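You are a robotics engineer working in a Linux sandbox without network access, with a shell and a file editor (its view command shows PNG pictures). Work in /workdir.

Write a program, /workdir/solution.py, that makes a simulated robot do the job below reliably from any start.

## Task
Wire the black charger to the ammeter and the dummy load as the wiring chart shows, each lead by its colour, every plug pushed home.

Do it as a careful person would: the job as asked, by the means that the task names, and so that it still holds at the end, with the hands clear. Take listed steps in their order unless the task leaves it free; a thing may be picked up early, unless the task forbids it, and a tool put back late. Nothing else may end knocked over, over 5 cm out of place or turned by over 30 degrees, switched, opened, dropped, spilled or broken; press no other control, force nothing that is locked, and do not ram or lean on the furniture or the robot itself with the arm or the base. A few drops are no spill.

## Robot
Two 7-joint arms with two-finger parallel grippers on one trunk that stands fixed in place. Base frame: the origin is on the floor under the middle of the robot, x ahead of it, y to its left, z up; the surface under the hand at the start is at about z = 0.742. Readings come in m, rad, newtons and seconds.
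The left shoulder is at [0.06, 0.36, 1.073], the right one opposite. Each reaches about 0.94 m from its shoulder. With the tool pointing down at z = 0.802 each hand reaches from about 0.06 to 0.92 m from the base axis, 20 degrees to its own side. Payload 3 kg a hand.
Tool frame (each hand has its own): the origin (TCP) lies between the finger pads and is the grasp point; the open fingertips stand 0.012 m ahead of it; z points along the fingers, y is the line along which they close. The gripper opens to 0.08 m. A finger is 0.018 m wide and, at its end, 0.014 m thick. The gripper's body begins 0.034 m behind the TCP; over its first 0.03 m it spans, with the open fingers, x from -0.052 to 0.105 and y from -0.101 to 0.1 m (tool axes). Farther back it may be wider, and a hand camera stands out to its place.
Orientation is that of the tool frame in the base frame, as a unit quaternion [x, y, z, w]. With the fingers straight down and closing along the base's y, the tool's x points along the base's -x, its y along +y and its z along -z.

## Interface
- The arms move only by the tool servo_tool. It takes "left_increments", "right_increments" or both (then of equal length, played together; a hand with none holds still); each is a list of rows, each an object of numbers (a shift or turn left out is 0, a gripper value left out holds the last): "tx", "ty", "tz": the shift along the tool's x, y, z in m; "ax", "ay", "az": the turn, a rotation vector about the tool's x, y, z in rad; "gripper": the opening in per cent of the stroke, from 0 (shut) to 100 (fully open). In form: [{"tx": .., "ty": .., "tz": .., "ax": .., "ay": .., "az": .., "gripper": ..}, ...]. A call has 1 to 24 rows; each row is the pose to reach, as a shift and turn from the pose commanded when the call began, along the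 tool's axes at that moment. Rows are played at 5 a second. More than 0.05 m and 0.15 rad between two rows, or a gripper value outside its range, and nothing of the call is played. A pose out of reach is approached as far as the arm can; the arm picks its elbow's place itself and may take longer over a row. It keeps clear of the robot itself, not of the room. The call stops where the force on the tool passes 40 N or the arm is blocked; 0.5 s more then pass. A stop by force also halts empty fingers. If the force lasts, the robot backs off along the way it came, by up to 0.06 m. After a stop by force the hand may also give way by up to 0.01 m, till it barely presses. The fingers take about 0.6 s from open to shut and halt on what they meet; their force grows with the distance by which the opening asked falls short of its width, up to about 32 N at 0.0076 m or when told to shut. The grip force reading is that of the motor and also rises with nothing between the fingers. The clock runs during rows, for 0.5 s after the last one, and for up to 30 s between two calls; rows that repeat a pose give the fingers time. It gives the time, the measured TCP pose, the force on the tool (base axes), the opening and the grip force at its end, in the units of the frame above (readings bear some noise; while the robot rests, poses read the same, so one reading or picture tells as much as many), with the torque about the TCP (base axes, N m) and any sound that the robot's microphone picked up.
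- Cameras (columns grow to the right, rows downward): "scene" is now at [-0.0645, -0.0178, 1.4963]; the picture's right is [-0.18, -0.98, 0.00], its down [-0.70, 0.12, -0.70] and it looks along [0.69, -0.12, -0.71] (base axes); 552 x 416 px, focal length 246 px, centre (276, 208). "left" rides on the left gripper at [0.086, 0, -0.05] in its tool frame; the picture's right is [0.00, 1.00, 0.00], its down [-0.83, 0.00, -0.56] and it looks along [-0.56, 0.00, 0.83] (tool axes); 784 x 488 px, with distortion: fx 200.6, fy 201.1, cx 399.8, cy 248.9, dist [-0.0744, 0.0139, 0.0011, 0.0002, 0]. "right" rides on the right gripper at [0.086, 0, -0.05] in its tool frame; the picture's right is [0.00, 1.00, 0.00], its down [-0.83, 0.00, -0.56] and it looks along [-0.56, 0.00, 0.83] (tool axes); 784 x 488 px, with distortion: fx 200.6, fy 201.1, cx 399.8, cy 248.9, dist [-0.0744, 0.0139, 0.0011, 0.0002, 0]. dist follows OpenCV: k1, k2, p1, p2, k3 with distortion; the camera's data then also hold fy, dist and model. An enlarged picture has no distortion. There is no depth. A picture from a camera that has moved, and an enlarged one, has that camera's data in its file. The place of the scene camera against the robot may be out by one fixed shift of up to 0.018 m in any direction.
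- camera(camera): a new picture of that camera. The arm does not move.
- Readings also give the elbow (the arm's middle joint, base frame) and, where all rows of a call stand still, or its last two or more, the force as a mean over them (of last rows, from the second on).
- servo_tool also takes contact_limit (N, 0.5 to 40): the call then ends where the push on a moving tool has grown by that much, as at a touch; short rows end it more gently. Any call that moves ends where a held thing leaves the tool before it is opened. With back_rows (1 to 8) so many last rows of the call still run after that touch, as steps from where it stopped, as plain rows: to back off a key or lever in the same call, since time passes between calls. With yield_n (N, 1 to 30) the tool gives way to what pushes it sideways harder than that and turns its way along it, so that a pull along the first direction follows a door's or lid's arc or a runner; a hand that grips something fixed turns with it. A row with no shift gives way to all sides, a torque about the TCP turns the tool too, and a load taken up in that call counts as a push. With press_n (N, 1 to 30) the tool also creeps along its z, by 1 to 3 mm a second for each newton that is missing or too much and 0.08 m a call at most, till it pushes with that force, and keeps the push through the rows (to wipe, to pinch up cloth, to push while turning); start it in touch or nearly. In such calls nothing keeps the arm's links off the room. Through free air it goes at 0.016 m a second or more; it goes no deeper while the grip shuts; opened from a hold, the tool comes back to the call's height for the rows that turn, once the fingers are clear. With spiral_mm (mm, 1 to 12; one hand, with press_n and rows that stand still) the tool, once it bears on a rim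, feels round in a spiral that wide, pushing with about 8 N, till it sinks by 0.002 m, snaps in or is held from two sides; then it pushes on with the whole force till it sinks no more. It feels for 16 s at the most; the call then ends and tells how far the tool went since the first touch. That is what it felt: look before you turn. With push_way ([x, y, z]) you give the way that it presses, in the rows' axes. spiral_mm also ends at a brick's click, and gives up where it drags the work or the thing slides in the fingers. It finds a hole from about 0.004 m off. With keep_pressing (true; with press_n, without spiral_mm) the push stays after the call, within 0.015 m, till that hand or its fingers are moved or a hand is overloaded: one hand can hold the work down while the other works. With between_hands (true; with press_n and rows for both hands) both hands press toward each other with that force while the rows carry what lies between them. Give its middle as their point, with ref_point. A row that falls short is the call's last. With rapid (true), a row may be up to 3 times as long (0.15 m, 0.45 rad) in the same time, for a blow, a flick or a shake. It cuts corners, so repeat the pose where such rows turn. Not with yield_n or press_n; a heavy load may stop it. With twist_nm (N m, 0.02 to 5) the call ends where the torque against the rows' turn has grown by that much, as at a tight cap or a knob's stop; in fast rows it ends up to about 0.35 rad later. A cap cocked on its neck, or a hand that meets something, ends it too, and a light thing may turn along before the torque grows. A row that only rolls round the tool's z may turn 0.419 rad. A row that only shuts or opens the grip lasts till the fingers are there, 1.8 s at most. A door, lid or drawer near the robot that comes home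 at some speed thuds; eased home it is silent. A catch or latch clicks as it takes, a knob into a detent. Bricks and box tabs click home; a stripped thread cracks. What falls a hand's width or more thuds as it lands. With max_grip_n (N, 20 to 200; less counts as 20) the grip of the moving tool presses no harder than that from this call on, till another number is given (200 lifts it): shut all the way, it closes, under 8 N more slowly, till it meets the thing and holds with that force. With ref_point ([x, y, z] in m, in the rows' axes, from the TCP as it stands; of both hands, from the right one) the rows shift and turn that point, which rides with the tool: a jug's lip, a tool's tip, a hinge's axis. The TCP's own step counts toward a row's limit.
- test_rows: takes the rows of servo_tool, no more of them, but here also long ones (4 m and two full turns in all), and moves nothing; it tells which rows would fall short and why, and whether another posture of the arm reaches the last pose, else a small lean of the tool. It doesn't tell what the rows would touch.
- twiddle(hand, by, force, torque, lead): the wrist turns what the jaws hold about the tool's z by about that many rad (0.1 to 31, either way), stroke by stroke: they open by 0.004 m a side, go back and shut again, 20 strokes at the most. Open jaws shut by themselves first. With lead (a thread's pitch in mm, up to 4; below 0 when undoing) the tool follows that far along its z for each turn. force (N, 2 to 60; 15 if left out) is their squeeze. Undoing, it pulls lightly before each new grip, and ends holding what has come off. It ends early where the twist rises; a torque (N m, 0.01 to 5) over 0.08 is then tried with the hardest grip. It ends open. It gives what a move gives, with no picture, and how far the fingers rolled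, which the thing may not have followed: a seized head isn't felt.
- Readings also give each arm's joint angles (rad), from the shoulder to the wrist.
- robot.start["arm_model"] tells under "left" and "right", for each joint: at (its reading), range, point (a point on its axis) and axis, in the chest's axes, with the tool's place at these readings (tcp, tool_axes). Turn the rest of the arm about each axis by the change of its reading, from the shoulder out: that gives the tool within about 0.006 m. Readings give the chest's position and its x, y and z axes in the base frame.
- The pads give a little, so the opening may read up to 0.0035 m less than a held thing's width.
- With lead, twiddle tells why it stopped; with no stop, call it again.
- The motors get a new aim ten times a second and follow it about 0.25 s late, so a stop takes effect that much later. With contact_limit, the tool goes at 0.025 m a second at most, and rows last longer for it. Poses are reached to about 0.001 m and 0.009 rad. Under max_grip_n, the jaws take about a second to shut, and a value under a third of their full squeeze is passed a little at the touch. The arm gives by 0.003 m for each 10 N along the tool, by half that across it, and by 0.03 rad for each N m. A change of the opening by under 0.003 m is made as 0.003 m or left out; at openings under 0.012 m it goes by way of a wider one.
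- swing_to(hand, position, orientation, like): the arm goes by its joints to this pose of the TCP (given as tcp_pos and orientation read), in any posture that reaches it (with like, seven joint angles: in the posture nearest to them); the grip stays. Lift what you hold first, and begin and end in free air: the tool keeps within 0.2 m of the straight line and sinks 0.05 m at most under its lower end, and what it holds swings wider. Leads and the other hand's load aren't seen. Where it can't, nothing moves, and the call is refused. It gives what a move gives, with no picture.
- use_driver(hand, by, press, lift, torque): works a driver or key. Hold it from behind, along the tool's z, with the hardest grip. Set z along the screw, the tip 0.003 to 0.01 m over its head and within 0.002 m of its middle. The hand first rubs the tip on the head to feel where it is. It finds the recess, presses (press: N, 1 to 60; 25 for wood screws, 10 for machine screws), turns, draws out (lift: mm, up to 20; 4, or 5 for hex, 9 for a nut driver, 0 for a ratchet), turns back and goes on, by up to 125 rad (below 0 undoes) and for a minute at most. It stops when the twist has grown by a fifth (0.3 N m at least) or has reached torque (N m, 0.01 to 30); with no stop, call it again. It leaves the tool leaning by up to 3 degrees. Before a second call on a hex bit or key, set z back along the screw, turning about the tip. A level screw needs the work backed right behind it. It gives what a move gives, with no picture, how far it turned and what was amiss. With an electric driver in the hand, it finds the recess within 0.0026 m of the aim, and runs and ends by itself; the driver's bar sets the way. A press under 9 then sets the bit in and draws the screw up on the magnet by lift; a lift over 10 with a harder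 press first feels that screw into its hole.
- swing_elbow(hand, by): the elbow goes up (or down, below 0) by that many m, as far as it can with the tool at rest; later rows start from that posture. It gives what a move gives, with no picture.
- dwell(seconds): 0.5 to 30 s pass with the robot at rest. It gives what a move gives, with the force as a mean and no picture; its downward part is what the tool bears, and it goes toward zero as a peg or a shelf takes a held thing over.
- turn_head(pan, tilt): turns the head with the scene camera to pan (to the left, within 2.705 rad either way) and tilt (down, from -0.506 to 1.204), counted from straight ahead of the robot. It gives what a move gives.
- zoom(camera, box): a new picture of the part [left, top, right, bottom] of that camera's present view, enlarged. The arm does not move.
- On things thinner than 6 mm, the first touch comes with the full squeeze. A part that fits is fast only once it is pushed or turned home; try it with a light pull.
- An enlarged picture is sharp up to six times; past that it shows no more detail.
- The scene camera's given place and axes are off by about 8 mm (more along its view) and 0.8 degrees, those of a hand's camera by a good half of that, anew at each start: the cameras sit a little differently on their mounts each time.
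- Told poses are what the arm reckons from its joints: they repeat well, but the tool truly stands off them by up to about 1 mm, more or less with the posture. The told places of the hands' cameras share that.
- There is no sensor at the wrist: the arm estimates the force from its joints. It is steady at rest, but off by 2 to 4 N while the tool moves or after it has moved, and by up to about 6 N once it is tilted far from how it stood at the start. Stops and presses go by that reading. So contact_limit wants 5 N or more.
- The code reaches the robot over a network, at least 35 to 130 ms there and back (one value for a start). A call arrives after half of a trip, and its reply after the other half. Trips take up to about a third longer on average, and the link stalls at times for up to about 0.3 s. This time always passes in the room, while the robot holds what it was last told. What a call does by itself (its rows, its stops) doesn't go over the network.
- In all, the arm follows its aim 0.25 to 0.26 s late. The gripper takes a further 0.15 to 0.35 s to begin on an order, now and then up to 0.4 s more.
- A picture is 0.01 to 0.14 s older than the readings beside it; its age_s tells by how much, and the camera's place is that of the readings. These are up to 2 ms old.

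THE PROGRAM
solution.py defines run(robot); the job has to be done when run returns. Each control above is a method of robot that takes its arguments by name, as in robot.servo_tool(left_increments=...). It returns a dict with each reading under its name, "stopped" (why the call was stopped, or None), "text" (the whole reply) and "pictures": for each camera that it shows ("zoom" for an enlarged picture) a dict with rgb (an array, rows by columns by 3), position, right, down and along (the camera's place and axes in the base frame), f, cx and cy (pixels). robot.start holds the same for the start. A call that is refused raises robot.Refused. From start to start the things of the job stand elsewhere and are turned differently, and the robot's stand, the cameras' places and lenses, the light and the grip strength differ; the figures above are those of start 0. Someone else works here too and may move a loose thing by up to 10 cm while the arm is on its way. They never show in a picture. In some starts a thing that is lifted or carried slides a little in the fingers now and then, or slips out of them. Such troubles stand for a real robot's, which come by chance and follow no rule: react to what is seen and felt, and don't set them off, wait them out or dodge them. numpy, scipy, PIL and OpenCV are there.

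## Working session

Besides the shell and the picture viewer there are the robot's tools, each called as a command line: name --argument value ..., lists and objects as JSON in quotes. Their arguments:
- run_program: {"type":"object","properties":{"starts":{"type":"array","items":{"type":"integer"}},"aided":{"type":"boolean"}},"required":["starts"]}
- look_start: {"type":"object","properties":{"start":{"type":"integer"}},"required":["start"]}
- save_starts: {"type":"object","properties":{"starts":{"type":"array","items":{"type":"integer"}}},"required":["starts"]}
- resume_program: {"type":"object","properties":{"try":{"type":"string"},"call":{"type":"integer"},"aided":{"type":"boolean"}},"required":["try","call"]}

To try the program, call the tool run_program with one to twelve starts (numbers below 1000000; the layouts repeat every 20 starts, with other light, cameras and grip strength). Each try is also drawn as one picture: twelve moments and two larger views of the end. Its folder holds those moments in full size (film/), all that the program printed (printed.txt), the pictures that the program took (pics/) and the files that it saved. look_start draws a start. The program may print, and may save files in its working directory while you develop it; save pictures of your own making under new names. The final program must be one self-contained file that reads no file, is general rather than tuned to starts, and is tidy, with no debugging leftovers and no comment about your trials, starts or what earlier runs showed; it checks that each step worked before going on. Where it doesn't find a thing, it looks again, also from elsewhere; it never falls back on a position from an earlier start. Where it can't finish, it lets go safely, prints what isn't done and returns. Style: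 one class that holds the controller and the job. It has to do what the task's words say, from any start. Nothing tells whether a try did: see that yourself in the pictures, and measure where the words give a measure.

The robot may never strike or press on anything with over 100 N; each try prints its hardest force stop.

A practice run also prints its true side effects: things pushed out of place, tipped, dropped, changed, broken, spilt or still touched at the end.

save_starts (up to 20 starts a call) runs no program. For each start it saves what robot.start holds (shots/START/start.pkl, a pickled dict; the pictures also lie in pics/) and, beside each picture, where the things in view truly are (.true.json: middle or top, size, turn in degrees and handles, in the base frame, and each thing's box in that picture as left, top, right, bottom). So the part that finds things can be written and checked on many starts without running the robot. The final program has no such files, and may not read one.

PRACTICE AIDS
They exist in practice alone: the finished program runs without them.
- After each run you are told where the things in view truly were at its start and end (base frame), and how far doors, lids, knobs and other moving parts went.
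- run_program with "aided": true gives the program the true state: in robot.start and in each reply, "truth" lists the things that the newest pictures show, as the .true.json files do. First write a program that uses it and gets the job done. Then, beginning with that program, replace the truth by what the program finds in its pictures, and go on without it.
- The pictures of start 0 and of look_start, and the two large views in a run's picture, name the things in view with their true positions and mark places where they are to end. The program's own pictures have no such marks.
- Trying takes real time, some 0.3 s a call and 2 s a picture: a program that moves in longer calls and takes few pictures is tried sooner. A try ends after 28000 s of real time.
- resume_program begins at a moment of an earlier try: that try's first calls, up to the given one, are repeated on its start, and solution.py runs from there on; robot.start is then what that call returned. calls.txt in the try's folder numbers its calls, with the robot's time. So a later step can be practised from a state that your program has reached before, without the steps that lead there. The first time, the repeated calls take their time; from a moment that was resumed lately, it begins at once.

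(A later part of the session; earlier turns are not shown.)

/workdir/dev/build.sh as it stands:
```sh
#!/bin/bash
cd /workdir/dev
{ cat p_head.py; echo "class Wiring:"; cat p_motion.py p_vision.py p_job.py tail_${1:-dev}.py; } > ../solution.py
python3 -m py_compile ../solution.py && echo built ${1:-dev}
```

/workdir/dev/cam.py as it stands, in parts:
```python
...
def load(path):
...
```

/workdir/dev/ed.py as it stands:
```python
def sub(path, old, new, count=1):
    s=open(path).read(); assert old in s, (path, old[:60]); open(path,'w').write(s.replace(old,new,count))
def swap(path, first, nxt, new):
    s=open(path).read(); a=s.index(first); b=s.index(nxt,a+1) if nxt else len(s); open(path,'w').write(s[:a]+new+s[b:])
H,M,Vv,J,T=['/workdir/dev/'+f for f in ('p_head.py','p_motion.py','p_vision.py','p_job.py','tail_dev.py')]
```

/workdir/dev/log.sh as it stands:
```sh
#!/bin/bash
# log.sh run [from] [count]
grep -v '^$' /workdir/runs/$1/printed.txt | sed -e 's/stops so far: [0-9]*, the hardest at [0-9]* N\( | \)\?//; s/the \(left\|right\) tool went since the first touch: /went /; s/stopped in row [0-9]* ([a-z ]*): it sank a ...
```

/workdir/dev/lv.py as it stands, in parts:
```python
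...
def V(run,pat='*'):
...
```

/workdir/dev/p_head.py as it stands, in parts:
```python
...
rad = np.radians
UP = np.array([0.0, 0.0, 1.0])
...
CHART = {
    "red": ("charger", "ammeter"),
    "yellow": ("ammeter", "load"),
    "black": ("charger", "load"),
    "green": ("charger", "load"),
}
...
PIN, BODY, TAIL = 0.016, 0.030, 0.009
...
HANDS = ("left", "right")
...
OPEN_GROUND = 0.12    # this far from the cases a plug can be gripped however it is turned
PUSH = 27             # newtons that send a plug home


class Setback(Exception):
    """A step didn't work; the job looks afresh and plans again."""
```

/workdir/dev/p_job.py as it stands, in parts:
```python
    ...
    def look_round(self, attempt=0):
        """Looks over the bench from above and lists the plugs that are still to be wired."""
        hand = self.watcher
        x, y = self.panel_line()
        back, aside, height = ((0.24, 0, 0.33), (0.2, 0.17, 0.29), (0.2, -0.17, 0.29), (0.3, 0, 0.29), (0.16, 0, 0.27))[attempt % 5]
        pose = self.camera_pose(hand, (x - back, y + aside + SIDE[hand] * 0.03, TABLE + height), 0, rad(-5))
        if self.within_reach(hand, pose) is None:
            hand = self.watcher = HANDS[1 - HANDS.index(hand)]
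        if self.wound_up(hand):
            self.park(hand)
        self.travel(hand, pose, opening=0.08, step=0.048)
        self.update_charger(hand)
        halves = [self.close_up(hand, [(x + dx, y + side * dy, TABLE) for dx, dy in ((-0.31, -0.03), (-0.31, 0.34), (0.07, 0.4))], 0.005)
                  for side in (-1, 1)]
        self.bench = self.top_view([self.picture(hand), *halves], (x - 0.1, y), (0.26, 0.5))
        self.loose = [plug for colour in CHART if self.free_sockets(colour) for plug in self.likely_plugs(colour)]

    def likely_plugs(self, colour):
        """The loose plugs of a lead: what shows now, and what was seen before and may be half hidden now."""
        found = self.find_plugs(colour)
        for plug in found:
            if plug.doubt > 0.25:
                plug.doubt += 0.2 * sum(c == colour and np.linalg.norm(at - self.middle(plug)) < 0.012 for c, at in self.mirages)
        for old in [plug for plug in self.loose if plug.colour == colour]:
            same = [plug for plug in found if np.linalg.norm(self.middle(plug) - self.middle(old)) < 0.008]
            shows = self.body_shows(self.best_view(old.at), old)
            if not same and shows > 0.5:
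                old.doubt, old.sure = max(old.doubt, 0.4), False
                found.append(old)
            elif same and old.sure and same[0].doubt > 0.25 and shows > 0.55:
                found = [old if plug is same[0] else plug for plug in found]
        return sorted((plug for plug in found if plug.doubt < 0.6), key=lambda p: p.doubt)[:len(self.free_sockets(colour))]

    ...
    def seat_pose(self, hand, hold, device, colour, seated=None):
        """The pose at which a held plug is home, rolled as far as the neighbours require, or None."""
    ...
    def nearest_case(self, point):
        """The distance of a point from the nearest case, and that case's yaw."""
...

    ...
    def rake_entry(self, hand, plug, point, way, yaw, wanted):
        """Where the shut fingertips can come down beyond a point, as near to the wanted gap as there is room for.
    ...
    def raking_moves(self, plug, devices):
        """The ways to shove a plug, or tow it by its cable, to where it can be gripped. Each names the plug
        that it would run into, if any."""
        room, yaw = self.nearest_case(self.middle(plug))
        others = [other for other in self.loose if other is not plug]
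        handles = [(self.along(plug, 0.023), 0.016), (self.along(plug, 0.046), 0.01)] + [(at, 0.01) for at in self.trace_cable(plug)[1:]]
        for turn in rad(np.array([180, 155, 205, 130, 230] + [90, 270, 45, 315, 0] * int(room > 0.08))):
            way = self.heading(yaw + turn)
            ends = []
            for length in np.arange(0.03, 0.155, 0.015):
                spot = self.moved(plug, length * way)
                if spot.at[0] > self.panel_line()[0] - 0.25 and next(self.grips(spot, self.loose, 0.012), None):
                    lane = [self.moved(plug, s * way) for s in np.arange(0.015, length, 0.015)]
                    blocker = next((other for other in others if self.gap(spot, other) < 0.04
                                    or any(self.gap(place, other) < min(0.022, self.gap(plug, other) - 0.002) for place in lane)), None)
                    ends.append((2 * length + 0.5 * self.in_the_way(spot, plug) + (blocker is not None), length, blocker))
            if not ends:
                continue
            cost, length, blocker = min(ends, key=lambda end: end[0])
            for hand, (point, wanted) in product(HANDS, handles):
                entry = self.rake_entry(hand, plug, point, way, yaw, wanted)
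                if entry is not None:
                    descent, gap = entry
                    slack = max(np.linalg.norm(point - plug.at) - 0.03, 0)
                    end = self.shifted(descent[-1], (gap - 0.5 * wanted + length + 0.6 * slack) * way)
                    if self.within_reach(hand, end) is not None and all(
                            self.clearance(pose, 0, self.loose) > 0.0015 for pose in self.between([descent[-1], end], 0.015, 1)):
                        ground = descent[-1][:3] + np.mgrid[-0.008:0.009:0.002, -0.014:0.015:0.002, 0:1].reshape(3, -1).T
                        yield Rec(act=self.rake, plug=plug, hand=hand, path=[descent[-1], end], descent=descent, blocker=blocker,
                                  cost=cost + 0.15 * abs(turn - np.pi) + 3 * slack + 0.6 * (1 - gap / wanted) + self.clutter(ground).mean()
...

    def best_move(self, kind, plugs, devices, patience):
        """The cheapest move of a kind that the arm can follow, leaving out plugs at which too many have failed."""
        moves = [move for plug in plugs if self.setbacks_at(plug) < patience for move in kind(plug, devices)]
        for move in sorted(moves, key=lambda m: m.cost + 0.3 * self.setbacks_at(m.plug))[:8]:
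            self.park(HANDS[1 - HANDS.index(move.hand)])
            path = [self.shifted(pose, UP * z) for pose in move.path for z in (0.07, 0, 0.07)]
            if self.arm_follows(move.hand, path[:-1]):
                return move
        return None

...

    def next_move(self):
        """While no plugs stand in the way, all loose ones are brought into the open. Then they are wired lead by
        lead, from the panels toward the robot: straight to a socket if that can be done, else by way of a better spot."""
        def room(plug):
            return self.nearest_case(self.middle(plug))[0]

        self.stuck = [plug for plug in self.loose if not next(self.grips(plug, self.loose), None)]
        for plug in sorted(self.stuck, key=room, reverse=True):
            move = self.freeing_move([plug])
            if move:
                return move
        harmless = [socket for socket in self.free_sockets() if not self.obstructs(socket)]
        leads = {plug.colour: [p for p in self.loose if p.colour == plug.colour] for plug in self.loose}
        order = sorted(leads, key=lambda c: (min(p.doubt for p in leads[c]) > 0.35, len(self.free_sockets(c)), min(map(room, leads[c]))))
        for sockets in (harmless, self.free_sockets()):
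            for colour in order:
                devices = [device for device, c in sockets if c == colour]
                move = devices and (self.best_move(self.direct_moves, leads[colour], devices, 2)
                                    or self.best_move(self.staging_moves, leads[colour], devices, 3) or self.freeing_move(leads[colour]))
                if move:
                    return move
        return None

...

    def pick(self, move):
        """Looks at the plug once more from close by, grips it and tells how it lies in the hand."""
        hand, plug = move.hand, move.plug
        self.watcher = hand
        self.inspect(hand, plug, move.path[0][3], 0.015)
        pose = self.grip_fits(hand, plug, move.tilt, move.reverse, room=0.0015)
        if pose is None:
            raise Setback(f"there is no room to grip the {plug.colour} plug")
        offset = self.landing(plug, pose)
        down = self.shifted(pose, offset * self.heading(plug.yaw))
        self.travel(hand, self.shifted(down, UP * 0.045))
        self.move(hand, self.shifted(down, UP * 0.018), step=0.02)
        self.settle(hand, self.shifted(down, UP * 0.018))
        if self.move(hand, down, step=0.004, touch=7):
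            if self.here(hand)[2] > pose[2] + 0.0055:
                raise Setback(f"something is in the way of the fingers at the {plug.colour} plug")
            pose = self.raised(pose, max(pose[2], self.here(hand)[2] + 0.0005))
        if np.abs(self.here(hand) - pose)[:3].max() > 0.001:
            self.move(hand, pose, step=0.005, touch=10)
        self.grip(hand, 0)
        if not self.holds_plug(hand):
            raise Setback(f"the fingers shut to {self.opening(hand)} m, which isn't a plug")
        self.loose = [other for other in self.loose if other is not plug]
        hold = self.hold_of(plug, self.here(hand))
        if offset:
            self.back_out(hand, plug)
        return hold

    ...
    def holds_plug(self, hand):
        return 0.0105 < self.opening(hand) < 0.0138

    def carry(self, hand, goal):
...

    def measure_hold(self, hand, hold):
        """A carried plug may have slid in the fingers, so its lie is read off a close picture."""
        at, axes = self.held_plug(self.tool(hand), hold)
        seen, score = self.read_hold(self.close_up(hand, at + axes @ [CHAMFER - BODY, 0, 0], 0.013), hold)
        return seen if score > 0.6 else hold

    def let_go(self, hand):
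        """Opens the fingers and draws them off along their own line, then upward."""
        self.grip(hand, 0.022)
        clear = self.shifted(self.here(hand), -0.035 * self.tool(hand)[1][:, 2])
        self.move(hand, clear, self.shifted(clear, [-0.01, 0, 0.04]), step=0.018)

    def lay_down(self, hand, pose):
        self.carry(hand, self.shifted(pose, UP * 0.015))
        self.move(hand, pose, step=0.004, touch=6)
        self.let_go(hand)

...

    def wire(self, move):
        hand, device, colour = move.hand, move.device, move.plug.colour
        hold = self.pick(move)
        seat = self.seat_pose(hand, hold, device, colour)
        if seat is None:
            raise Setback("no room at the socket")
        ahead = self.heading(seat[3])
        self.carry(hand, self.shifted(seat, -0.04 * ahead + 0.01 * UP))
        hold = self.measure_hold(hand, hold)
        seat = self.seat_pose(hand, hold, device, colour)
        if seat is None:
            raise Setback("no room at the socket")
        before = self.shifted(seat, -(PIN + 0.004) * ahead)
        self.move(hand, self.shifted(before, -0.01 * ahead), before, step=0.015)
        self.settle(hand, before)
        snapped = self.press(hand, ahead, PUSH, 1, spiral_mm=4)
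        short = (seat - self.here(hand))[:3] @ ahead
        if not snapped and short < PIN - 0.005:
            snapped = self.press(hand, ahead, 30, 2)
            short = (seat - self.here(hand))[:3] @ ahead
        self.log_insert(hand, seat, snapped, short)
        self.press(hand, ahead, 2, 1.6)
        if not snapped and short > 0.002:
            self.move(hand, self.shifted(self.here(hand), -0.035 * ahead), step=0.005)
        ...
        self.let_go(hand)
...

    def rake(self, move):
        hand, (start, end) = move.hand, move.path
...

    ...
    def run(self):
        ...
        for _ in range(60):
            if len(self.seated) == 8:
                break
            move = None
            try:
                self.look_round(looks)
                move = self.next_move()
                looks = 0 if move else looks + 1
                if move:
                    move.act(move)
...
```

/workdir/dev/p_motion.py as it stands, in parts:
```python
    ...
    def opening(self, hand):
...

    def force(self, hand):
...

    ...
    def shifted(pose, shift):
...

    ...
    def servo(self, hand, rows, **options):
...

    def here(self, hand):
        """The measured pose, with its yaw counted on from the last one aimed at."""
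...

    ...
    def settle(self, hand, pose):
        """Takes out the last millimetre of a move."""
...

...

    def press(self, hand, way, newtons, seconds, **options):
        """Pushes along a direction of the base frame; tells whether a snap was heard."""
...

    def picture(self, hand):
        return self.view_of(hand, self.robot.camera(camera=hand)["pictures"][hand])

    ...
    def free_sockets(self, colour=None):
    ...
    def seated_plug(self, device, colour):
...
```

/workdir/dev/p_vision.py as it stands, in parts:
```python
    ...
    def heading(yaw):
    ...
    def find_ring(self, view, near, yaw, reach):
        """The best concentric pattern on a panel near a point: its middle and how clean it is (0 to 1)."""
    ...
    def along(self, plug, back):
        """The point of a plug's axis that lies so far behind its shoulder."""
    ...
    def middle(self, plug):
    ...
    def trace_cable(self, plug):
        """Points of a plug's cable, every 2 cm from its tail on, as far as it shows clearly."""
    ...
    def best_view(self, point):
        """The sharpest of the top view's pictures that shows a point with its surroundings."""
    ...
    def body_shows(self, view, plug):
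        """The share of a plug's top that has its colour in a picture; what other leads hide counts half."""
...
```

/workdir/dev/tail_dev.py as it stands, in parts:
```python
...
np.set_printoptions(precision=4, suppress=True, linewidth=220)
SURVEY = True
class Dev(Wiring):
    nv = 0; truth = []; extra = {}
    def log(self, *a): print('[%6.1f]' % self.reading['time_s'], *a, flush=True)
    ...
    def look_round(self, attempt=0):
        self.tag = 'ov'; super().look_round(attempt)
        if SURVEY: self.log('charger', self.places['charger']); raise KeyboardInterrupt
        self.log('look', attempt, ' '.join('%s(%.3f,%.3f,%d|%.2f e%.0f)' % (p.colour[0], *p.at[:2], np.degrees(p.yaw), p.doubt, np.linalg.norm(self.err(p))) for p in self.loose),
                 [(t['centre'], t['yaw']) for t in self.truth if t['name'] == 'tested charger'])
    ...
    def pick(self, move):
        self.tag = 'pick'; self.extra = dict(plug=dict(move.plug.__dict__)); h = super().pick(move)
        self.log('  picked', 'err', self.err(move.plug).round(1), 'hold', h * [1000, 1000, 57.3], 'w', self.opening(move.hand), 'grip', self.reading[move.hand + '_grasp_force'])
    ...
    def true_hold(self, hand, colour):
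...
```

```bash
cd /workdir; grep -v '^$' runs/$(ls -t runs | head -1)/printed.txt
```

```text
rest 264.9 [ 0.   0.  -0.1] [-0.5 -1.7 -1.8]  
spiral 269.1 [17.5 -1.7 -0.2] [-2.5 -2.8 -0.3]  stopped in row 5 (right hand): it sank and bears a
step 270.1 [17.5 -1.7 -0.2] [-4.8 -3.2  0.3]  
step 271.1 [17.5 -1.6 -0.1] [-7.4 -4.4  0.8]  
step 272.1 [17.5 -1.6 -0.1] [-10.3  -5.5   1.5]  
step 273.1 [17.5 -1.6 -0.1] [-13.1  -6.5   1.8]  
step 274.1 [17.6 -1.5 -0.1] [-15.9  -7.5   2.4]  
step 275.1 [17.7 -1.4 -0.1] [-18.7  -8.8   2.8]  
step 276.2 [18.  -1.3 -0.1] [-21.3  -9.6   3.2]  
step 277.2 [18.3 -1.2  0. ] [-24.  -10.7   4. ]  
step 278.2 [18.3 -1.2  0. ] [-23.7 -10.6   3.9]  
step 279.2 [18.7 -1.2  0. ] [-27.2 -11.3   4.3]  
step 280.2 [23.2 -1.5 -0.8] [-17.5  -7.3   4.2] SNAP 
step 281.2 [23.2 -1.5 -0.7] [-18.8  -7.5   3.9]  
back 282.2 [23.2 -1.5 -0.7] [-18.5  -7.6   3.8]  
back 283.3 [23.2 -1.5 -0.8] [-15.8  -6.5   3.2]  
back 284.3 [23.2 -1.4 -0.8] [-14.   -7.5   3.2]  
back 285.3 [23.1 -1.6 -0.8] [-10.1  -3.6   2.3]  
back 286.3 [23.2 -1.5 -0.8] [-8.5 -4.8  2.4]  
end
```

```bash
cd /workdir/dev; cat > tail_exp.py <<'E'

np.set_printoptions(precision=1, suppress=True, linewidth=220)
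def run(robot):
    hand='right'; R=[robot.start]
    def tool(): return np.array(R[0][hand+'_tcp_pos']), Rotation.from_quat(R[0][hand+'_orientation']).as_matrix()
    p0,ax=tool(); way=np.array([np.cos(0.067),np.sin(0.067),0]); w=ax.T@way; F=Rotation.from_euler('Z',0.067).as_matrix()
    def do(tag,rows,**k):
        R[0]=r=robot.servo_tool(**{hand+'_increments':rows},**k)
        print(tag,'%.1f'%r['time_s'],F.T@(tool()[0]-p0)*1000,F.T@r[hand+'_force'],np.degrees(F.T@Rotation.from_matrix(tool()[1]@ax.T).as_rotvec()),'SNAP' if 'snap' in r['text'] else '',(r['stopped'] or '')[:20])
        return 'snap' in r['text']
    do('rest',[{}]*2); f0=F.T@R[0][hand+'_force']
    do('spiral',[{}]*5,press_n=10,push_way=w.tolist(),spiral_mm=4)
    for k in range(14):
        f=F.T@R[0][hand+'_force']-f0
        d=np.array([0.001,-0.0005+f[1]/5000,0.0001+f[2]/5000])
        if do('step',[dict(zip(('tx','ty','tz'),map(float,ax.T@F@d)))]*2): break
    do('ease',[{}]*8,press_n=2,push_way=w.tolist())
    print('\n'*3000+'end')
E
./build.sh exp
```

```text
built exp
```

resume_program --try "010_start8" --call 140 --aided true

```text
start 8: the program ran to its end; ended at 286 s after 17 calls; force stops 0; side effects: wr black lead b is still touched; picture: runs/013_start8/film.png
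truly, at the start (base frame, m): red test lead middle [0.405, -0.127, 0.744]; red banana plug middle [0.392, 0.023, 0.748], turned -93.0 degrees; red banana plug middle [0.438, 0.02, 0.748], turned -95.0 degrees; black test lead middle [0.59, -0.233, 0.744]; black banana plug middle [0.509, -0.106, 0.748], turned -72.0 degrees; black banana plug middle [0.551, -0.088, 0.748], turned -74.0 degrees; yellow test lead middle [0.62, 0.238, 0.744]; yellow banana plug middle [0.508, 0.138, 0.748], turned -129.0 degrees; yellow banana plug middle [0.544, 0.109, 0.748], turned -130.0 degrees; green test lead middle [0.497, 0.397, 0.744]; green banana plug middle [0.498, 0.247, 0.748], turned -88.0 degrees; green banana plug middle [0.544, 0.254, 0.748], turned -84.0 degrees; tested charger middle [0.725, 0.246, 0.786], turned -86.0 degrees; nut spinner middle [0.556, 0.452, 0.758], turned 1.0 degrees; brown return box left side middle [0.526, -0.349, 0.741], turned to 0.0 degrees (shut 90.0, open 0.0); brown return box left back ear middle [0.593, -0.35, 0.741], turned to 0.0 degrees (shut 90.0, open 0.0)
truly, at the end (base frame, m): red test lead middle [0.535, 0.07, 0.757]; red banana plug middle [0.643, 0.099, 0.784], turned -89.0 degrees; red banana plug middle [0.593, 0.19, 0.784], turned 98.0 degrees; black test lead middle [0.539, 0.039, 0.767]; black banana plug middle [0.643, -0.144, 0.784], turned -34.0 degrees; black banana plug middle [0.589, 0.234, 0.784], turned 18.0 degrees; yellow test lead middle [0.62, 0.238, 0.744]; yellow banana plug middle [0.508, 0.138, 0.748], turned -129.0 degrees; yellow banana plug middle [0.544, 0.109, 0.748], turned -130.0 degrees; green test lead middle [0.497, 0.397, 0.744]; green banana plug middle [0.498, 0.247, 0.748], turned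 -88.0 degrees; green banana plug middle [0.544, 0.254, 0.748], turned -84.0 degrees; tested charger middle [0.727, 0.245, 0.786], turned -85.0 degrees; nut spinner middle [0.556, 0.452, 0.758], turned 1.0 degrees; red bus bar middle [0.544, 0.555, 0.755], turned -87.0 degrees; blue bus bar middle [0.48, 0.555, 0.755], turned 93.0 degrees
truly, parts that move: brown return box left side turns from 90 (shut) to 0 (open) degrees: 0 at the start, 0 to 0 on the way, 0 at the end; brown return box left back ear turns from 90 (shut) to 0 (open) degrees: 0 at the start, 0 to 0 on the way, 0 at the end




































































































































































































































































































































































































































































































































































































































































































































































































































































































































































































































































































































































































































































































































































































































































































































































































































































































































































































































































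



























































































































































































































































































































































































































































































































































































































































































































end
```

```bash
cd /workdir; grep -v '^$' runs/$(ls -t runs | head -1)/printed.txt
```

```text
rest 264.9 [ 0.   0.  -0.1] [-0.5 -1.7 -1.8] [0. 0. 0.]  
spiral 269.1 [17.5 -1.7 -0.2] [-2.5 -2.8 -0.3] [-0.9  0.7 -0.5]  stopped in row 5 (ri
step 270.1 [17.5 -1.7 -0.2] [-4.8 -3.2  0.3] [-0.9  0.8 -0.4]  
step 271.1 [17.5 -1.8 -0.1] [-6.1 -1.4 -1.2] [-0.9  1.  -0.4]  
step 272.1 [17.5 -1.9  0. ] [-7.7  0.1 -1.1] [-1.   1.1 -0.3]  
step 273.1 [17.5 -1.8  0. ] [-10.4  -0.7  -0.8] [-1.   1.1 -0.3]  
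step 274.1 [17.5 -1.8  0. ] [-13.1  -1.7  -0.3] [-1.   1.1 -0.3]  
step 275.1 [17.6 -1.9  0.1] [-13.9  -0.5  -1.9] [-1.   1.3 -0.2]  
step 276.2 [17.7 -1.9  0.1] [-16.5  -1.4  -1.5] [-1.   1.4 -0.2]  
step 277.2 [18.  -1.8  0.1] [-19.3  -1.7  -2.4] [-1.1  1.4 -0.2]  
step 278.2 [18.5 -1.7  0.2] [-20.8  -0.9  -2.3] [-0.9  1.4 -0.1]  
step 279.2 [18.5 -1.7  0.2] [-21.5  -1.   -2.2] [-1.   1.5 -0.1]  
step 280.2 [19.  -1.7  0.2] [-23.5  -2.1  -2.3] [-1.   1.5 -0.2]  
step 281.2 [18.8 -1.9  0. ] [-25.8  -1.3  -2.1] [-0.9  1.5  0. ]  
step 282.2 [18.9 -1.9  0. ] [-26.1  -1.4  -2.2] [-0.9  1.5  0. ]  
step 283.3 [23.6 -2.8 -0.2] [-17.6   2.8  -3.5] [-0.8  1.3  0.2] SNAP 
ease 285.5 [23.3 -3.5  0. ] [-4.1  5.1 -6.1] [-0.7  1.1  0.2]  
end
```

```bash
cd /workdir/dev; python3 - <<'E'
from ed import *
swap(M,'    def press(','    def picture','''    def feel_in(self, hand, way):
        """Feels for a hole along a direction of the base frame, with a light push."""
        self.servo(hand, [{}] * 5, press_n=11, push_way=(self.tool(hand)[1].T @ way).tolist(), spiral_mm=4)

    def lean(self, hand, push, rest):
        """Shifts the aim so that the arm's own give brings about a push. Unlike a press by force, this
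        can't shove a loose case farther than a few millimetres. rest is the force reading in free air."""
        shift = self.tool(hand)[1].T @ (push - rest + self.force(hand)) * GIVE
        self.servo(hand, [dict(zip(("tx", "ty", "tz"), map(float, shift)))] * 2)

    def ease(self, hand, rest):
        for _ in range(4):
            if np.linalg.norm(self.force(hand) - rest) > 4:
                self.lean(hand, np.zeros(3), rest)

    def snapped(self):
        return "snap" in self.reading["text"]

''')
sub(H,"PUSH = 27             # newtons that send a plug home\n","GIVE = 0.0003         # metres that the arm gives for a newton\n")
swap(J,'    def wire(','    def rake(','''    def push_home(self, hand, seat, rest):
        """Finds the socket and pushes harder and harder till the plug snaps home. Pushing a little downward
        too helps to keep a loose case in its place."""
        ahead = self.heading(seat[3])

        def depth():
            return (self.here(hand) - seat)[:3] @ ahead

        self.feel_in(hand, ahead)
        for forward, down in ((12, 0), (22, 2), (29, 4), (31, 7), (33, 9), (34, 10), (35, 10)):
            if self.snapped() or not 0.002 - PIN < depth() < 0.008:
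                break
            self.lean(hand, forward * ahead - down * UP, rest)
        home = self.snapped()
        self.ease(hand, rest)
        if not home and depth() > -0.002:
            before = depth()
            self.lean(hand, -8 * ahead, rest)
            home = before - depth() < 0.001
            self.ease(hand, rest)
        return home

    def wire(self, move):
        hand, socket = move.hand, (move.device, move.plug.colour)
        hold = self.pick(move)
        seat, seat_found = move.path[1], True
        ahead = self.heading(seat[3])
        self.carry(hand, self.shifted(seat, -0.04 * ahead + 0.01 * UP))
        for _ in range(3):
            hold = self.measure_hold(hand, hold)
            seat = self.seat_pose(hand, hold, *socket)
            if seat is None or not self.holds_plug(hand):
                break
            before = self.shifted(seat, -(PIN + 0.004) * ahead)
            self.move(hand, self.shifted(before, -0.01 * ahead), before, step=0.015)
            self.settle(hand, before)
            home = self.push_home(hand, seat, self.force(hand))
            if move.device == "charger":
                self.places["charger"][:3] += np.clip((self.here(hand) - seat)[:3] @ ahead - 0.001, 0, 0.012) * ahead
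            if home:
                self.seated.add(socket)
                self.let_go(hand)
                return
            self.move(hand, self.shifted(self.here(hand), -0.02 * ahead), step=0.004)
            self.move(hand, self.shifted(seat, -0.04 * ahead + 0.01 * UP), step=0.015)
        raise Setback(f"the {socket[1]} plug didn't go into the {socket[0]}")

'''.replace("seat, seat_found = move.path[1], True","seat = move.path[1]"))
sub(J,'''        self.loose = [plug for colour in CHART if self.free_sockets(colour)''','''        self.seated = {socket for socket in self.seated if not self.came_out(*socket)}
        self.loose = [plug for colour in CHART if self.free_sockets(colour)''')
sub(J,'''    def likely_plugs(''','''    def came_out(self, device, colour):
        """Whether a socket that had its plug shows empty again."""
        plug = self.seated_plug(device, colour)
        view = self.best_view(plug.at)
        return self.body_shows(view, plug) < 0.3 and self.find_ring(view, plug.at, plug.yaw, 0.005)[1] > 0.45

    def likely_plugs(''')
sub(J,"return 0.0105 < self.opening(hand) < 0.0138","return 0.0105 < self.opening(hand) < 0.0148")
sub(J,'''            if len(self.seated) == 8:
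                break
            move = None
            try:
                self.look_round(looks)
''','''            move = None
            try:
                self.look_round(looks)
                if not self.free_sockets():
                    break
''')
sub(J,'''            for hand, (point, wanted) in product(HANDS, handles):
                entry = self.rake_entry(hand, plug, point, way, yaw, wanted)
''','''            for hand, (point, line, wanted) in product(HANDS, handles):
                entry = self.rake_entry(hand, plug, point, way, yaw, wanted) if abs(way @ line) < 0.82 * np.linalg.norm(line) else None
''')
sub(J,'''        handles = [(self.along(plug, 0.023), 0.016), (self.along(plug, 0.046), 0.01)] + [(at, 0.01) for at in self.trace_cable(plug)[1:]]
        for turn in rad(np.array([180, 155, 205, 130, 230] + [90, 270, 45, 315, 0] * int(room > 0.08))):''','''        cable = self.trace_cable(plug)
        handles = [(self.along(plug, back), self.heading(plug.yaw), gap) for back, gap in ((0.023, 0.016), (0.046, 0.01))]
        handles += [(b, b - a, 0.01) for a, b in zip(cable, cable[1:])]
        for turn in rad(np.array([180, 155, 205, 130, 230, 90, 270, 45, 315, 0])):''')
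sub(J,'''        room, yaw = self.nearest_case(self.middle(plug))
        others =''','''        yaw = self.nearest_case(self.middle(plug))[1]
        others =''')
s=open(T).read()
s=s.replace("        if SURVEY: self.log('charger', self.places['charger']); raise KeyboardInterrupt\n","").replace("SURVEY = True\n","")
a=s.index("    def best_move"); b=s.index("    def pick")
s=s[:a]+'''    def next_move(self):
        t = time.time(); m = super().next_move()
        if m: self.log('MOVE', m.act.__name__, m.plug.colour, m.hand, getattr(m, 'device', ''), 'c%.2f' % m.cost, [np.r_[p[:2].round(3), np.degrees(p[3:]).round()].tolist() for p in m.path], 'v%d' % Dev.nv, 'stuck', ''.join(p.colour[0] for p in self.stuck), '%.0fs' % (time.time() - t))
        else: self.log('no move', 'v%d' % Dev.nv)
        return m
    def inspect(self, hand, plug, yaw, tol):
        self.tag = 'pick'; self.extra = dict(plug=dict(plug.__dict__)); super().inspect(hand, plug, yaw, tol)
'''+s[b:]
s=s.replace("self.tag = 'pick'; self.extra = dict(plug=dict(move.plug.__dict__)); h = super().pick(move)","self.colour = move.plug.colour; h = super().pick(move)")
a=s.index("    def measure_hold"); b=s.index("def run(robot)")
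s=s[:a]+'''    def measure_hold(self, hand, hold):
        self.tag = 'hold'; self.extra = dict(hold=hold, colour=self.colour); K = np.array([1000, 1000, 57.3])
        h = super().measure_hold(hand, hold); th = self.true_hold(hand, self.colour)
        self.log('  hold', (hold * K).round(1), '>', (h * K).round(1), 'err', th and ((h - th[0]) * K).round(1), 'w', self.opening(hand))
        return h
    def lean(self, hand, push, rest):
        super().lean(hand, push, rest); F = Rotation.from_euler('Z', self.seat[3]).as_matrix()
        self.leans.append('%.0f/%.0f@%.1f' % (*(F.T @ (rest - self.force(hand)))[:2], (F.T @ (self.here(hand) - self.seat)[:3])[0] * 1000))
    def push_home(self, hand, seat, rest):
        self.seat, self.leans = seat, []; home = super().push_home(hand, seat, rest); F = Rotation.from_euler('Z', seat[3]).as_matrix()
        self.log('  INSERT', home, (F.T @ (self.here(hand) - seat)[:3] * 1000).round(1), ' '.join(self.leans))
        return home
    def run(self):
        super().run(); self.log('END seated', len(self.seated))

'''+s[b:]
open(T,'w').write(s)
E
./build.sh; cat > s.sh <<'E'
#!/bin/bash
# short log
X="${X:-landing\|went.*sank\|swing\|picked\|] look\|] devices\|calibrated\|rms\|heard: snap *$}" W=${W:-150} /workdir/dev/log.sh "$@" | sed 's/^\[ *\([0-9]*\)[.0-9]*\]/\1/; s/, /,/g'
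E
chmod +x s.sh
```

```text
built dev
```

run_program --starts '[6,9]' --aided true

```text
start 6: the program ran to its end; ended at 245 s after 157 calls; force stops 0; side effects: none; picture: runs/014_start6/film.png
truly, at the start (base frame, m): red test lead middle [0.435, -0.104, 0.744]; red banana plug middle [0.368, 0.031, 0.748], turned -72.0 degrees; red banana plug middle [0.412, 0.044, 0.748], turned -74.0 degrees; black test lead middle [0.565, -0.218, 0.744]; black banana plug middle [0.525, -0.074, 0.748], turned -82.0 degrees; black banana plug middle [0.571, -0.068, 0.748], turned -90.0 degrees; yellow test lead middle [0.511, 0.23, 0.744]; yellow banana plug middle [0.482, 0.083, 0.748], turned -92.0 degrees; yellow banana plug middle [0.528, 0.081, 0.748], turned -93.0 degrees; green test lead middle [0.363, 0.358, 0.744]; green banana plug middle [0.376, 0.208, 0.748], turned -76.0 degrees; green banana plug middle [0.42, 0.219, 0.748], turned -77.0 degrees; tested charger middle [0.705, 0.24, 0.786], turned -90.0 degrees; nut spinner middle [0.5, 0.462, 0.757], turned 0.0 degrees; brown return box left lid wing middle [0.609, -0.36, 0.741], turned to 0.0 degrees (shut 90.0, open 0.0); brown return box left back ear middle [0.543, -0.35, 0.741], turned to 0.0 degrees (shut 90.0, open 0.0)
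truly, at the end (base frame, m): red test lead middle [0.414, -0.108, 0.744]; red banana plug middle [0.368, 0.031, 0.748], turned -24.0 degrees; red banana plug middle [0.412, 0.045, 0.748], turned -79.0 degrees; black test lead middle [0.49, -0.227, 0.75]; black banana plug middle [0.449, -0.089, 0.748], turned -105.0 degrees; black banana plug middle [0.592, -0.144, 0.784], turned 82.0 degrees; yellow test lead middle [0.475, 0.24, 0.747]; yellow banana plug middle [0.421, 0.109, 0.748], turned 79.0 degrees; yellow banana plug middle [0.476, 0.091, 0.748], turned -176.0 degrees; green test lead middle [0.363, 0.358, 0.744]; green banana plug middle [0.376, 0.208, 0.748], turned -76.0 degrees; green banana plug middle [0.42, 0.219, 0.748], turned -101.0 degrees; brown return box front wall middle [0.408, -0.45, 0.741], turned to -0.0 degrees (shut 90.0, open 0.0); brown return box wall top middle [0.385, -0.45, 0.741], turned to 0.0 degrees (shut 90.0, open 0.0); brown return box inner wall middle [0.363, -0.45, 0.741], turned to 0.0 degrees (shut 90.0, open 0.0); brown return box middle [0.476, -0.45, 0.741], turned -90.0 degrees
truly, parts that move: brown return box left lid wing turns from 90 (shut) to 0 (open) degrees: 0 at the start, 0 to 0 on the way, 0 at the end; brown return box left back ear turns from 90 (shut) to 0 (open) degrees: 0 at the start, 0 to 0 on the way, 0 at the end; brown return box right front ear turns from 90 (shut) to 0 (open) degrees: -0 at the start, -0 to -0 on the way, -0 at the end; brown return box inner wall turns from 90 (shut) to 0 (open) degrees: 0 at the start, 0 to 0 on the way, 0 at the end; brown return box wall top turns from 90 (shut) to 0 (open) degrees: -0 at the start, -0 to -0 on the way, 0 at the end; brown return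 box front wall turns from 90 (shut) to 0 (open) degrees: -0 at the start, -0 to -0 on the way, -0 at the end; brown return box left side turns from 90 (shut) to 0 (open) degrees: 0 at the start, 0 to 0 on the way, 0 at the end; brown return box left front ear turns from 90 (shut) to 0 (open) degrees: -0 at the start, -0 to -0 on the way, -0 at the end





























































































































































































































































































































































































































































































































































































































































































































































































































































































































































































































































































































































































































































































































































































































































































































































































































































































































































































































































































































































































































































































































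


































































































































































































































































































































































































































































end

start 9: the program ran to its end; ended at 716 s after 408 calls; force stops 0; side effects: none; picture: runs/014_start9/film.png
truly, at the start (base frame, m): red test lead middle [0.435, -0.178, 0.743]; red banana plug middle [0.448, -0.028, 0.748], turned -113.0 degrees; red banana plug middle [0.493, -0.039, 0.748], turned -106.0 degrees; black test lead middle [0.577, -0.104, 0.744]; black banana plug middle [0.633, 0.036, 0.748], turned -120.0 degrees; black banana plug middle [0.673, 0.013, 0.748], turned -121.0 degrees; yellow test lead middle [0.604, 0.339, 0.744]; yellow banana plug middle [0.613, 0.189, 0.748], turned -77.0 degrees; yellow banana plug middle [0.658, 0.199, 0.748], turned -78.0 degrees; green test lead middle [0.53, 0.235, 0.744]; green banana plug middle [0.519, 0.085, 0.748], turned -85.0 degrees; green banana plug middle [0.564, 0.089, 0.748], turned -86.0 degrees; nut spinner middle [0.6, 0.512, 0.757], turned 0.0 degrees; tested charger middle [0.824, 0.329, 0.786], turned -81.0 degrees; brown return box left side middle [0.576, -0.299, 0.741], turned to 0.0 degrees (shut 90.0, open 0.0); brown return box left back ear middle [0.643, -0.3, 0.741], turned to 0.0 degrees (shut 90.0, open 0.0)
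truly, at the end (base frame, m): red test lead middle [0.555, 0.177, 0.76]; red banana plug middle [0.696, 0.27, 0.784], turned 95.0 degrees; red banana plug middle [0.693, 0.149, 0.784], turned 64.0 degrees; black test lead middle [0.611, 0.108, 0.767]; black banana plug middle [0.693, -0.094, 0.784], turned -97.0 degrees; black banana plug middle [0.69, 0.313, 0.784], turned 83.0 degrees; yellow test lead middle [0.645, 0.121, 0.756]; yellow banana plug middle [0.693, 0.101, 0.784], turned 38.0 degrees; yellow banana plug middle [0.693, -0.006, 0.784], turned -73.0 degrees; green test lead middle [0.61, 0.152, 0.767]; green banana plug middle [0.684, 0.357, 0.784], turned 98.0 degrees; green banana plug middle [0.693, -0.05, 0.784], turned -15.0 degrees; brown return box right front ear middle [0.507, -0.5, 0.741], turned to -0.0 degrees (shut 90.0, open 0.0); brown return box inner wall middle [0.463, -0.4, 0.741], turned to 0.0 degrees (shut 90.0, open 0.0); brown return box wall top middle [0.485, -0.4, 0.741], turned to -0.0 degrees (shut 90.0, open 0.0); blue bus bar middle [0.53, 0.605, 0.755], turned 93.0 degrees
truly, parts that move: brown return box left side turns from 90 (shut) to 0 (open) degrees: 0 at the start, 0 to 0 on the way, 0 at the end; brown return box left back ear turns from 90 (shut) to 0 (open) degrees: 0 at the start, 0 to 0 on the way, 0 at the end; brown return box left front ear turns from 90 (shut) to 0 (open) degrees: -0 at the start, -0 to -0 on the way, -0 at the end; brown return box right front ear turns from 90 (shut) to 0 (open) degrees: -0 at the start, -0 to -0 on the way, -0 at the end; brown return box inner wall turns from 90 (shut) to 0 (open) degrees: 0 at the start, 0 to 0 on the way, 0 at the end; brown return box wall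 top turns from 90 (shut) to 0 (open) degrees: -0 at the start, -0 to -0 on the way, -0 at the end; brown return box front wall turns from 90 (shut) to 0 (open) degrees: -0 at the start, -0 to -0 on the way, -0 at the end; brown return box left lid wing turns from 90 (shut) to 0 (open) degrees: 0 at the start, 0 to 0 on the way, 0 at the end








































































































































































































































































































































































































































































































































































































































































































































































































































































































































































































































































































































































































































































































































































































































































































































































































































































































































































































































































































































































































































































































































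























































































































































































































































































































































































































































end
```

```bash
cd /workdir; for r in $(ls runs | grep '^014'); do echo == $r; dev/s.sh $r; done
```

```text
== 014_start6
51 MOVE rake black right c0.61 [[0.549,-0.085,0,12,0],[0.466,-0.085,0,12,0]] v16 stuck ybb 7s
77 MOVE relay yellow left c0.27 [[0.482,0.089,-92,8,0],[0.417,0.115,-66,8,0]] v20 stuck yb 7s
104 MOVE rake yellow left c0.54 [[0.551,0.093,-0,12,0],[0.498,0.093,-0,12,0]] v25 stuck yb 3s
131 MOVE rake black right c1.05 [[0.605,-0.222,0,33,0],[0.448,-0.149,0,33,0]] v29 stuck b 7s
153 MOVE wire black right load c0.60 [[0.536,-0.066,23,27,0],[0.582,-0.144,0,27,0]] v33 stuck 4s
173 hold [21.7 -9. 27.1] > [20.7 -9.4 26.8] err [-1.2 -0.3 0. ] w 0.0123
182 INSERT True [-1.4 0.1 -0. ] 11/0@-5.2 9/-0@-1.4 2/-1@-1.4
Trying again: the right arm fell short of its aim
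Trying again: the right arm fell short of its aim
Trying again: the right arm fell short of its aim
Trying again: the right arm fell short of its aim
Trying again: the right arm fell short of its aim
Trying again: the right arm fell short of its aim
Trying again: the right arm fell short of its aim
Trying again: the right arm fell short of its aim
Trying again: the right arm fell short of its aim
Trying again: the right arm fell short of its aim
Trying again: the right arm fell short of its aim
Trying again: the right arm fell short of its aim
Trying again: the right arm fell short of its aim
Trying again: the right arm fell short of its aim
Trying again: the right arm fell short of its aim
Trying again: the right arm fell short of its aim
Trying again: the right arm fell short of its aim
Trying again: the right arm fell short of its aim
Trying again: the right arm fell short of its aim
Trying again: the right arm fell short of its aim
Trying again: the right arm fell short of its aim
Trying again: the right arm fell short of its aim
Trying again: the right arm fell short of its aim
Trying again: the right arm fell short of its aim
Trying again: the right arm fell short of its aim
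Trying again: the right arm fell short of its aim
Trying again: the right arm fell short of its aim
Trying again: the right arm fell short of its aim
Trying again: the right arm fell short of its aim
Trying again: the right arm fell short of its aim
Trying again: the right arm fell short of its aim
Trying again: the right arm fell short of its aim
Trying again: the right arm fell short of its aim
Trying again: the right arm fell short of its aim
Trying again: the right arm fell short of its aim
Trying again: the right arm fell short of its aim
Trying again: the right arm fell short of its aim
Trying again: the right arm fell short of its aim
Trying again: the right arm fell short of its aim
Trying again: the right arm fell short of its aim
Trying again: the right arm fell short of its aim
Trying again: the right arm fell short of its aim
Trying again: the right arm fell short of its aim
Trying again: the right arm fell short of its aim
Trying again: the right arm fell short of its aim
Trying again: the right arm fell short of its aim
Trying again: the right arm fell short of its aim
Trying again: the right arm fell short of its aim
Trying again: the right arm fell short of its aim
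Trying again: the right arm fell short of its aim
Trying again: the right arm fell short of its aim
Trying again: the right arm fell short of its aim
Trying again: the right arm fell short of its aim
Trying again: the right arm fell short of its aim
Trying again: the right arm fell short of its aim
Traceback (most recent call last):
 File "solution.py",line 1425,in run
 try: Dev(robot).run()
 File "solution.py",line 1422,in run
 super().run(); self.log('END seated',len(self.seated))
 File "solution.py",line 1340,in run
 self.park(hand)
 File "solution.py",line 275,in park
 self.move(hand,self.raised(now,max(now[2],TABLE + 0.15)),goal,step=0.048)
 File "solution.py",line 144,in move
 raise Setback(f"the {hand} arm fell short of its aim")
<run_path>.Setback: the right arm fell short of its aim
end
== 014_start9
44 MOVE rake yellow left c0.61 [[0.633,0.202,-0,12,0],[0.565,0.203,-0,12,0]] v16 stuck yybb 3s
64 MOVE rake black left c1.22 [[0.649,0.027,0,12,0],[0.611,0.027,0,12,0]] v20 stuck ybb 3s
75 * TOUCH row 4
90 MOVE rake black right c1.25 [[0.647,0.037,0,12,0],[0.612,0.021,0,12,0]] v24 stuck ybb 5s
116 MOVE rake yellow left c0.68 [[0.677,0.221,-0,27,0],[0.615,0.193,-0,27,0]] v28 stuck yb 6s
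144 MOVE rake black right c1.20 [[0.626,-0.089,0,12,0],[0.441,-0.177,0,12,0]] v32 stuck b 7s
177 MOVE wire yellow left load c1.71 [[0.599,0.209,-107,22,0],[0.684,-0.006,0,22,0]] v36 stuck 6s
196 hold [20.3 -9.2 21.9] > [ 19.9 -10.9 15.2] err [ 0.4 -1. -4.6] w 0.0121
212 INSERT False [-7.9 -0.3 2.6] 12/-2@-9.0 19/-3@-8.2 25/-3@-8.1 30/-3@-7.9 32/-2@-7.7 33/-3@-7.6 35/-2@-7.5 -1/11@-7.9 3/4@-7.9 3/2@-7.9
215 hold [ 19.9 -10.9 15.2] > [ 18.1 -10.7 21.4] err [-1.8 -0.9 1.5] w 0.0121
225 INSERT True [-1.2 -0.1 -0.4] 9/-2@-5.8 8/-0@-1.2 0/3@-1.2
236 MOVE wire yellow left ammeter c1.71 [[0.554,0.198,-92,31,0],[0.681,0.102,-0,31,0]] v43 stuck 3s
258 hold [ 23. -10.9 30.8] > [ 24.1 -10.1 34.1] err [-0.3 -1.5 0.2] w 0.0125
268 INSERT True [ 0.7 -0.7 -1.2] 12/-3@-3.9 15/-3@-3.2 15/-1@0.7 4/3@0.7 -1/3@0.7
279 MOVE wire green left load c1.51 [[0.561,0.103,-70,27,0],[0.682,-0.05,0,27,0]] v49 stuck 2s
301 hold [21.3 -9.1 26.9] > [ 24.2 -11.2 26.7] err [ 1.9 -2.1 -0.6] w 0.0125
311 INSERT True [ 2.7 -0.1 -0.8] 10/-2@-2.1 18/-4@-0.8 13/0@2.8 2/4@2.7 1/3@2.7
322 MOVE wire green left charger c2.01 [[0.514,0.095,-65,27,0],[0.669,0.348,9,27,0]] v55 stuck 2s
341 hold [21.4 -9.1 27.2] > [29.4 -2.6 47.2] err [ 7.7 6.6 19.5] w 0.0125
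371 INSERT True [ 1.8 5.7 -10.4] 10/-4@-4.4 20/-4@-4.4 25/-2@-4.1 29/-3@-3.2 28/-2@-2.0 28/0@-1.3 28/-2@2.0 2/5@1.9 2/3@1.9 -6/4@1.9 0/1@1.8
381 MOVE rake green left c0.66 [[0.672,0.337,8,33,0],[0.644,0.363,8,33,0]] v61 stuck g 3s
403 MOVE rake green left c0.62 [[0.649,0.383,8,20,0],[0.611,0.378,8,20,0]] v65 stuck g 4s
413 * TOUCH row 3
422 MOVE rake green left c0.58 [[0.644,0.383,8,12,0],[0.607,0.378,8,12,0]] v69 stuck g 3s
432 * TOUCH row 4
440 MOVE rake green left c0.69 [[0.628,0.357,7,12,0],[0.585,0.37,7,12,0]] v73 stuck g 3s
460 MOVE wire green left charger c1.32 [[0.565,0.397,91,27,0],[0.674,0.356,7,27,0]] v77 stuck 2s
480 hold [21.7 -9.7 26.9] > [ 20. -10.6 27.2] err [-0.1 -1.1 -0.6] w 0.0125
489 INSERT True [ 0.3 -0.7 -0.9] 11/-1@-3.6 9/-1@0.3 0/-0@0.3
495 MOVE wire black left load c1.25 [[0.556,-0.025,51,27,0],[0.683,-0.094,0,27,0]] v83 stuck 2s
513 hold [22.1 -9.4 27.3] > [ 20.9 -10.1 26.3] err [-0.1 -0.7 -0.6] w 0.0125
521 INSERT True [-0.5 -1.4 -0. ] 11/-3@-4.4 8/-2@-0.6 2/-0@-0.5
528 MOVE relay black left c0.21 [[0.525,-0.085,-109,8,0],[0.575,-0.056,-136,8,0]] v89 stuck 2s
558 MOVE wire black left charger c1.87 [[0.569,-0.06,49,27,0],[0.679,0.312,8,27,0]] v94 stuck 3s
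578 hold [21.6 -8.9 26.7] > [ 23.7 -10.3 25.5] err [ 2.9 -1.2 -0.5] w 0.0125
588 INSERT True [ 4.5 -0.1 -0.9] 10/-1@-0.9 19/-0@0.0 16/-1@4.5 1/2@4.5
600 MOVE wire red right ammeter c2.14 [[0.488,-0.051,59,31,0],[0.682,0.15,-0,31,0]] v100 stuck 6s
618 hold [22.2 -9.2 31. ] > [21.2 -9.4 31. ] err [-2. -0. -0.] w 0.0125
628 INSERT True [-1.7 -0.6 0.2] 11/3@-6.4 15/2@-5.7 15/4@-1.7 1/-4@-1.7
646 MOVE relay red left c0.64 [[0.42,-0.017,-98,8,0],[0.475,-0.027,-136,8,0]] v106 stuck 10s
678 MOVE wire red left charger c2.34 [[0.467,-0.03,45,27,0],[0.685,0.27,8,27,-8]] v111 stuck 1s
697 hold [21.3 -9.5 26.9] > [ 20.5 -10.5 26.1] err [-0.3 -0.7 0.1] w 0.0125
705 INSERT True [ 0.8 -0.5 -0.8] 9/-2@-3.6 9/0@0.8 1/0@0.8
716 END seated 8
end
```

```bash
cd /workdir/dev; python3 t_hold.py 014_start9 2>&1 | sed 's/np.float64//g; s/array//' | cut -c1-130; X=zzz ./log.sh 014_start6 | grep -a -A4 INSERT | head; ls ../runs/014_start6 | tail -4; sed -n 95,104p ../runs/014_start6/calls.txt | tr '\n' ';'; python3 - <<'E'
from lv import *
for f in V('014_start6')[-4:]:
    d=pickle.load(open(f,'rb')); r=d['reading']; print(f[-14:],r['right_tcp_pos'],r['right_joint angles'],r['left_tcp_pos'],r['left_joint angles'])
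E
```

```text
014_start9 v038 [20.3 -9.2 21.9] [ 20.  -10.9  14.9] err (([ 0.5, -1. , -4.9]), 'tip', (2.1), 'geo', (-0.6)) 1.12 0.2
014_start9 v039 [ 19.9 -10.9  15.2] [ 18.4 -10.8  21.7] err (([-1.5, -1. ,  1.7]), 'tip', (-1.8), 'geo', (1.8)) 1.19 0.2
014_start9 v045 [ 23.  -10.9  30.8] [ 25.2 -10.1  34.1] err (([ 0.8, -1.5,  0.2]), 'tip', (-1.7), 'geo', (-0.2)) 1.23 0.2
014_start9 v051 [21.3 -9.1 26.9] [ 23.6 -11.2  26.7] err (([ 1.3, -2.1, -0.6]), 'tip', (-1.6), 'geo', (0.2)) 1.16 0.2
014_start9 v057 [21.4 -9.1 27.2] [28.4 -2.9 42.9] err (([ 6.7,  6.3, 15.3]), 'tip', (-5.4), 'geo', (0.4)) 1.27 0.2
014_start9 v079 [21.7 -9.7 26.9] [ 19.9 -10.6  27.2] err (([-0.3, -1. , -0.6]), 'tip', (-0.6), 'geo', (0.4)) 1.18 0.2
014_start9 v085 [22.1 -9.4 27.3] [ 20.6 -10.1  26.5] err (([-0.4, -0.7, -0.3]), 'tip', (-0.5), 'geo', (-0.3)) 1.15 0.2
014_start9 v096 [21.6 -8.9 26.7] [ 22.8 -10.2  25.5] err (([ 2. , -1. , -0.5]), 'tip', (-0.6), 'geo', (-0.2)) 1.13 0.2
014_start9 v102 [22.2 -9.2 31. ] [21.2 -9.4 31. ] err (([-2., -0., -0.]), 'tip', (-0.0), 'geo', (0.2)) 1.57 0.2
014_start9 v113 [21.3 -9.5 26.9] [ 20.7 -10.6  26.1] err (([-0. , -0.8,  0.1]), 'tip', (-0.8), 'geo', (-0.2)) 1.31 0.2
[ 182] INSERT True [-1.4 0.1 -0. ] 11/0@-5.2 9/-0@-1.4 2/-1@-1.4
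Trying again: the right arm fell short of its aim
Trying again: the right arm fell short of its aim
Trying again: the right arm fell short of its aim
Trying again: the right arm fell short of its aim
v032_ovZ.pkl
v033_ov.pkl
v034_pickZ.pkl
v035_holdZ.pkl
95 175.3 s servo_tool;96 178.9 s servo_tool;97 179.9 s servo_tool;98 181.0 s servo_tool;99 182.0 s servo_tool;100 183.5 s servo_tool;101 185.3 s servo_tool;102 187.4 s servo_tool;103 188.4 s servo_tool;104 189.5 s servo_tool;6/v032_ovZ.pkl [0.4461, 0.0408, 1.0132] [1.82, 0.246, -1.084, 2.051, 0.314, 1.065, 0.579] [0.36, 0.5201, 1.049] [0.661, -1.185, -0.967, 2.651, -0.869, 1.485, 0.26]
t6/v033_ov.pkl [0.4461, 0.0408, 1.0132] [1.82, 0.246, -1.084, 2.051, 0.314, 1.065, 0.579] [0.36, 0.5201, 1.049] [0.661, -1.185, -0.967, 2.651, -0.869, 1.485, 0.26]
v034_pickZ.pkl [0.6017, -0.0392, 0.8623] [1.21, 0.73, -0.77, 1.799, 0.618, 0.967, -0.251] [0.3599, 0.5199, 1.049] [0.661, -1.183, -0.967, 2.651, -0.869, 1.485, 0.26]
v035_holdZ.pkl [0.5416, -0.1444, 0.8031] [0.983, 0.597, -0.305, 2.162, 1.944, -0.157, -1.216] [0.3598, 0.52, 1.0491] [0.66, -1.183, -0.965, 2.651, -0.867, 1.485, 0.26]
```

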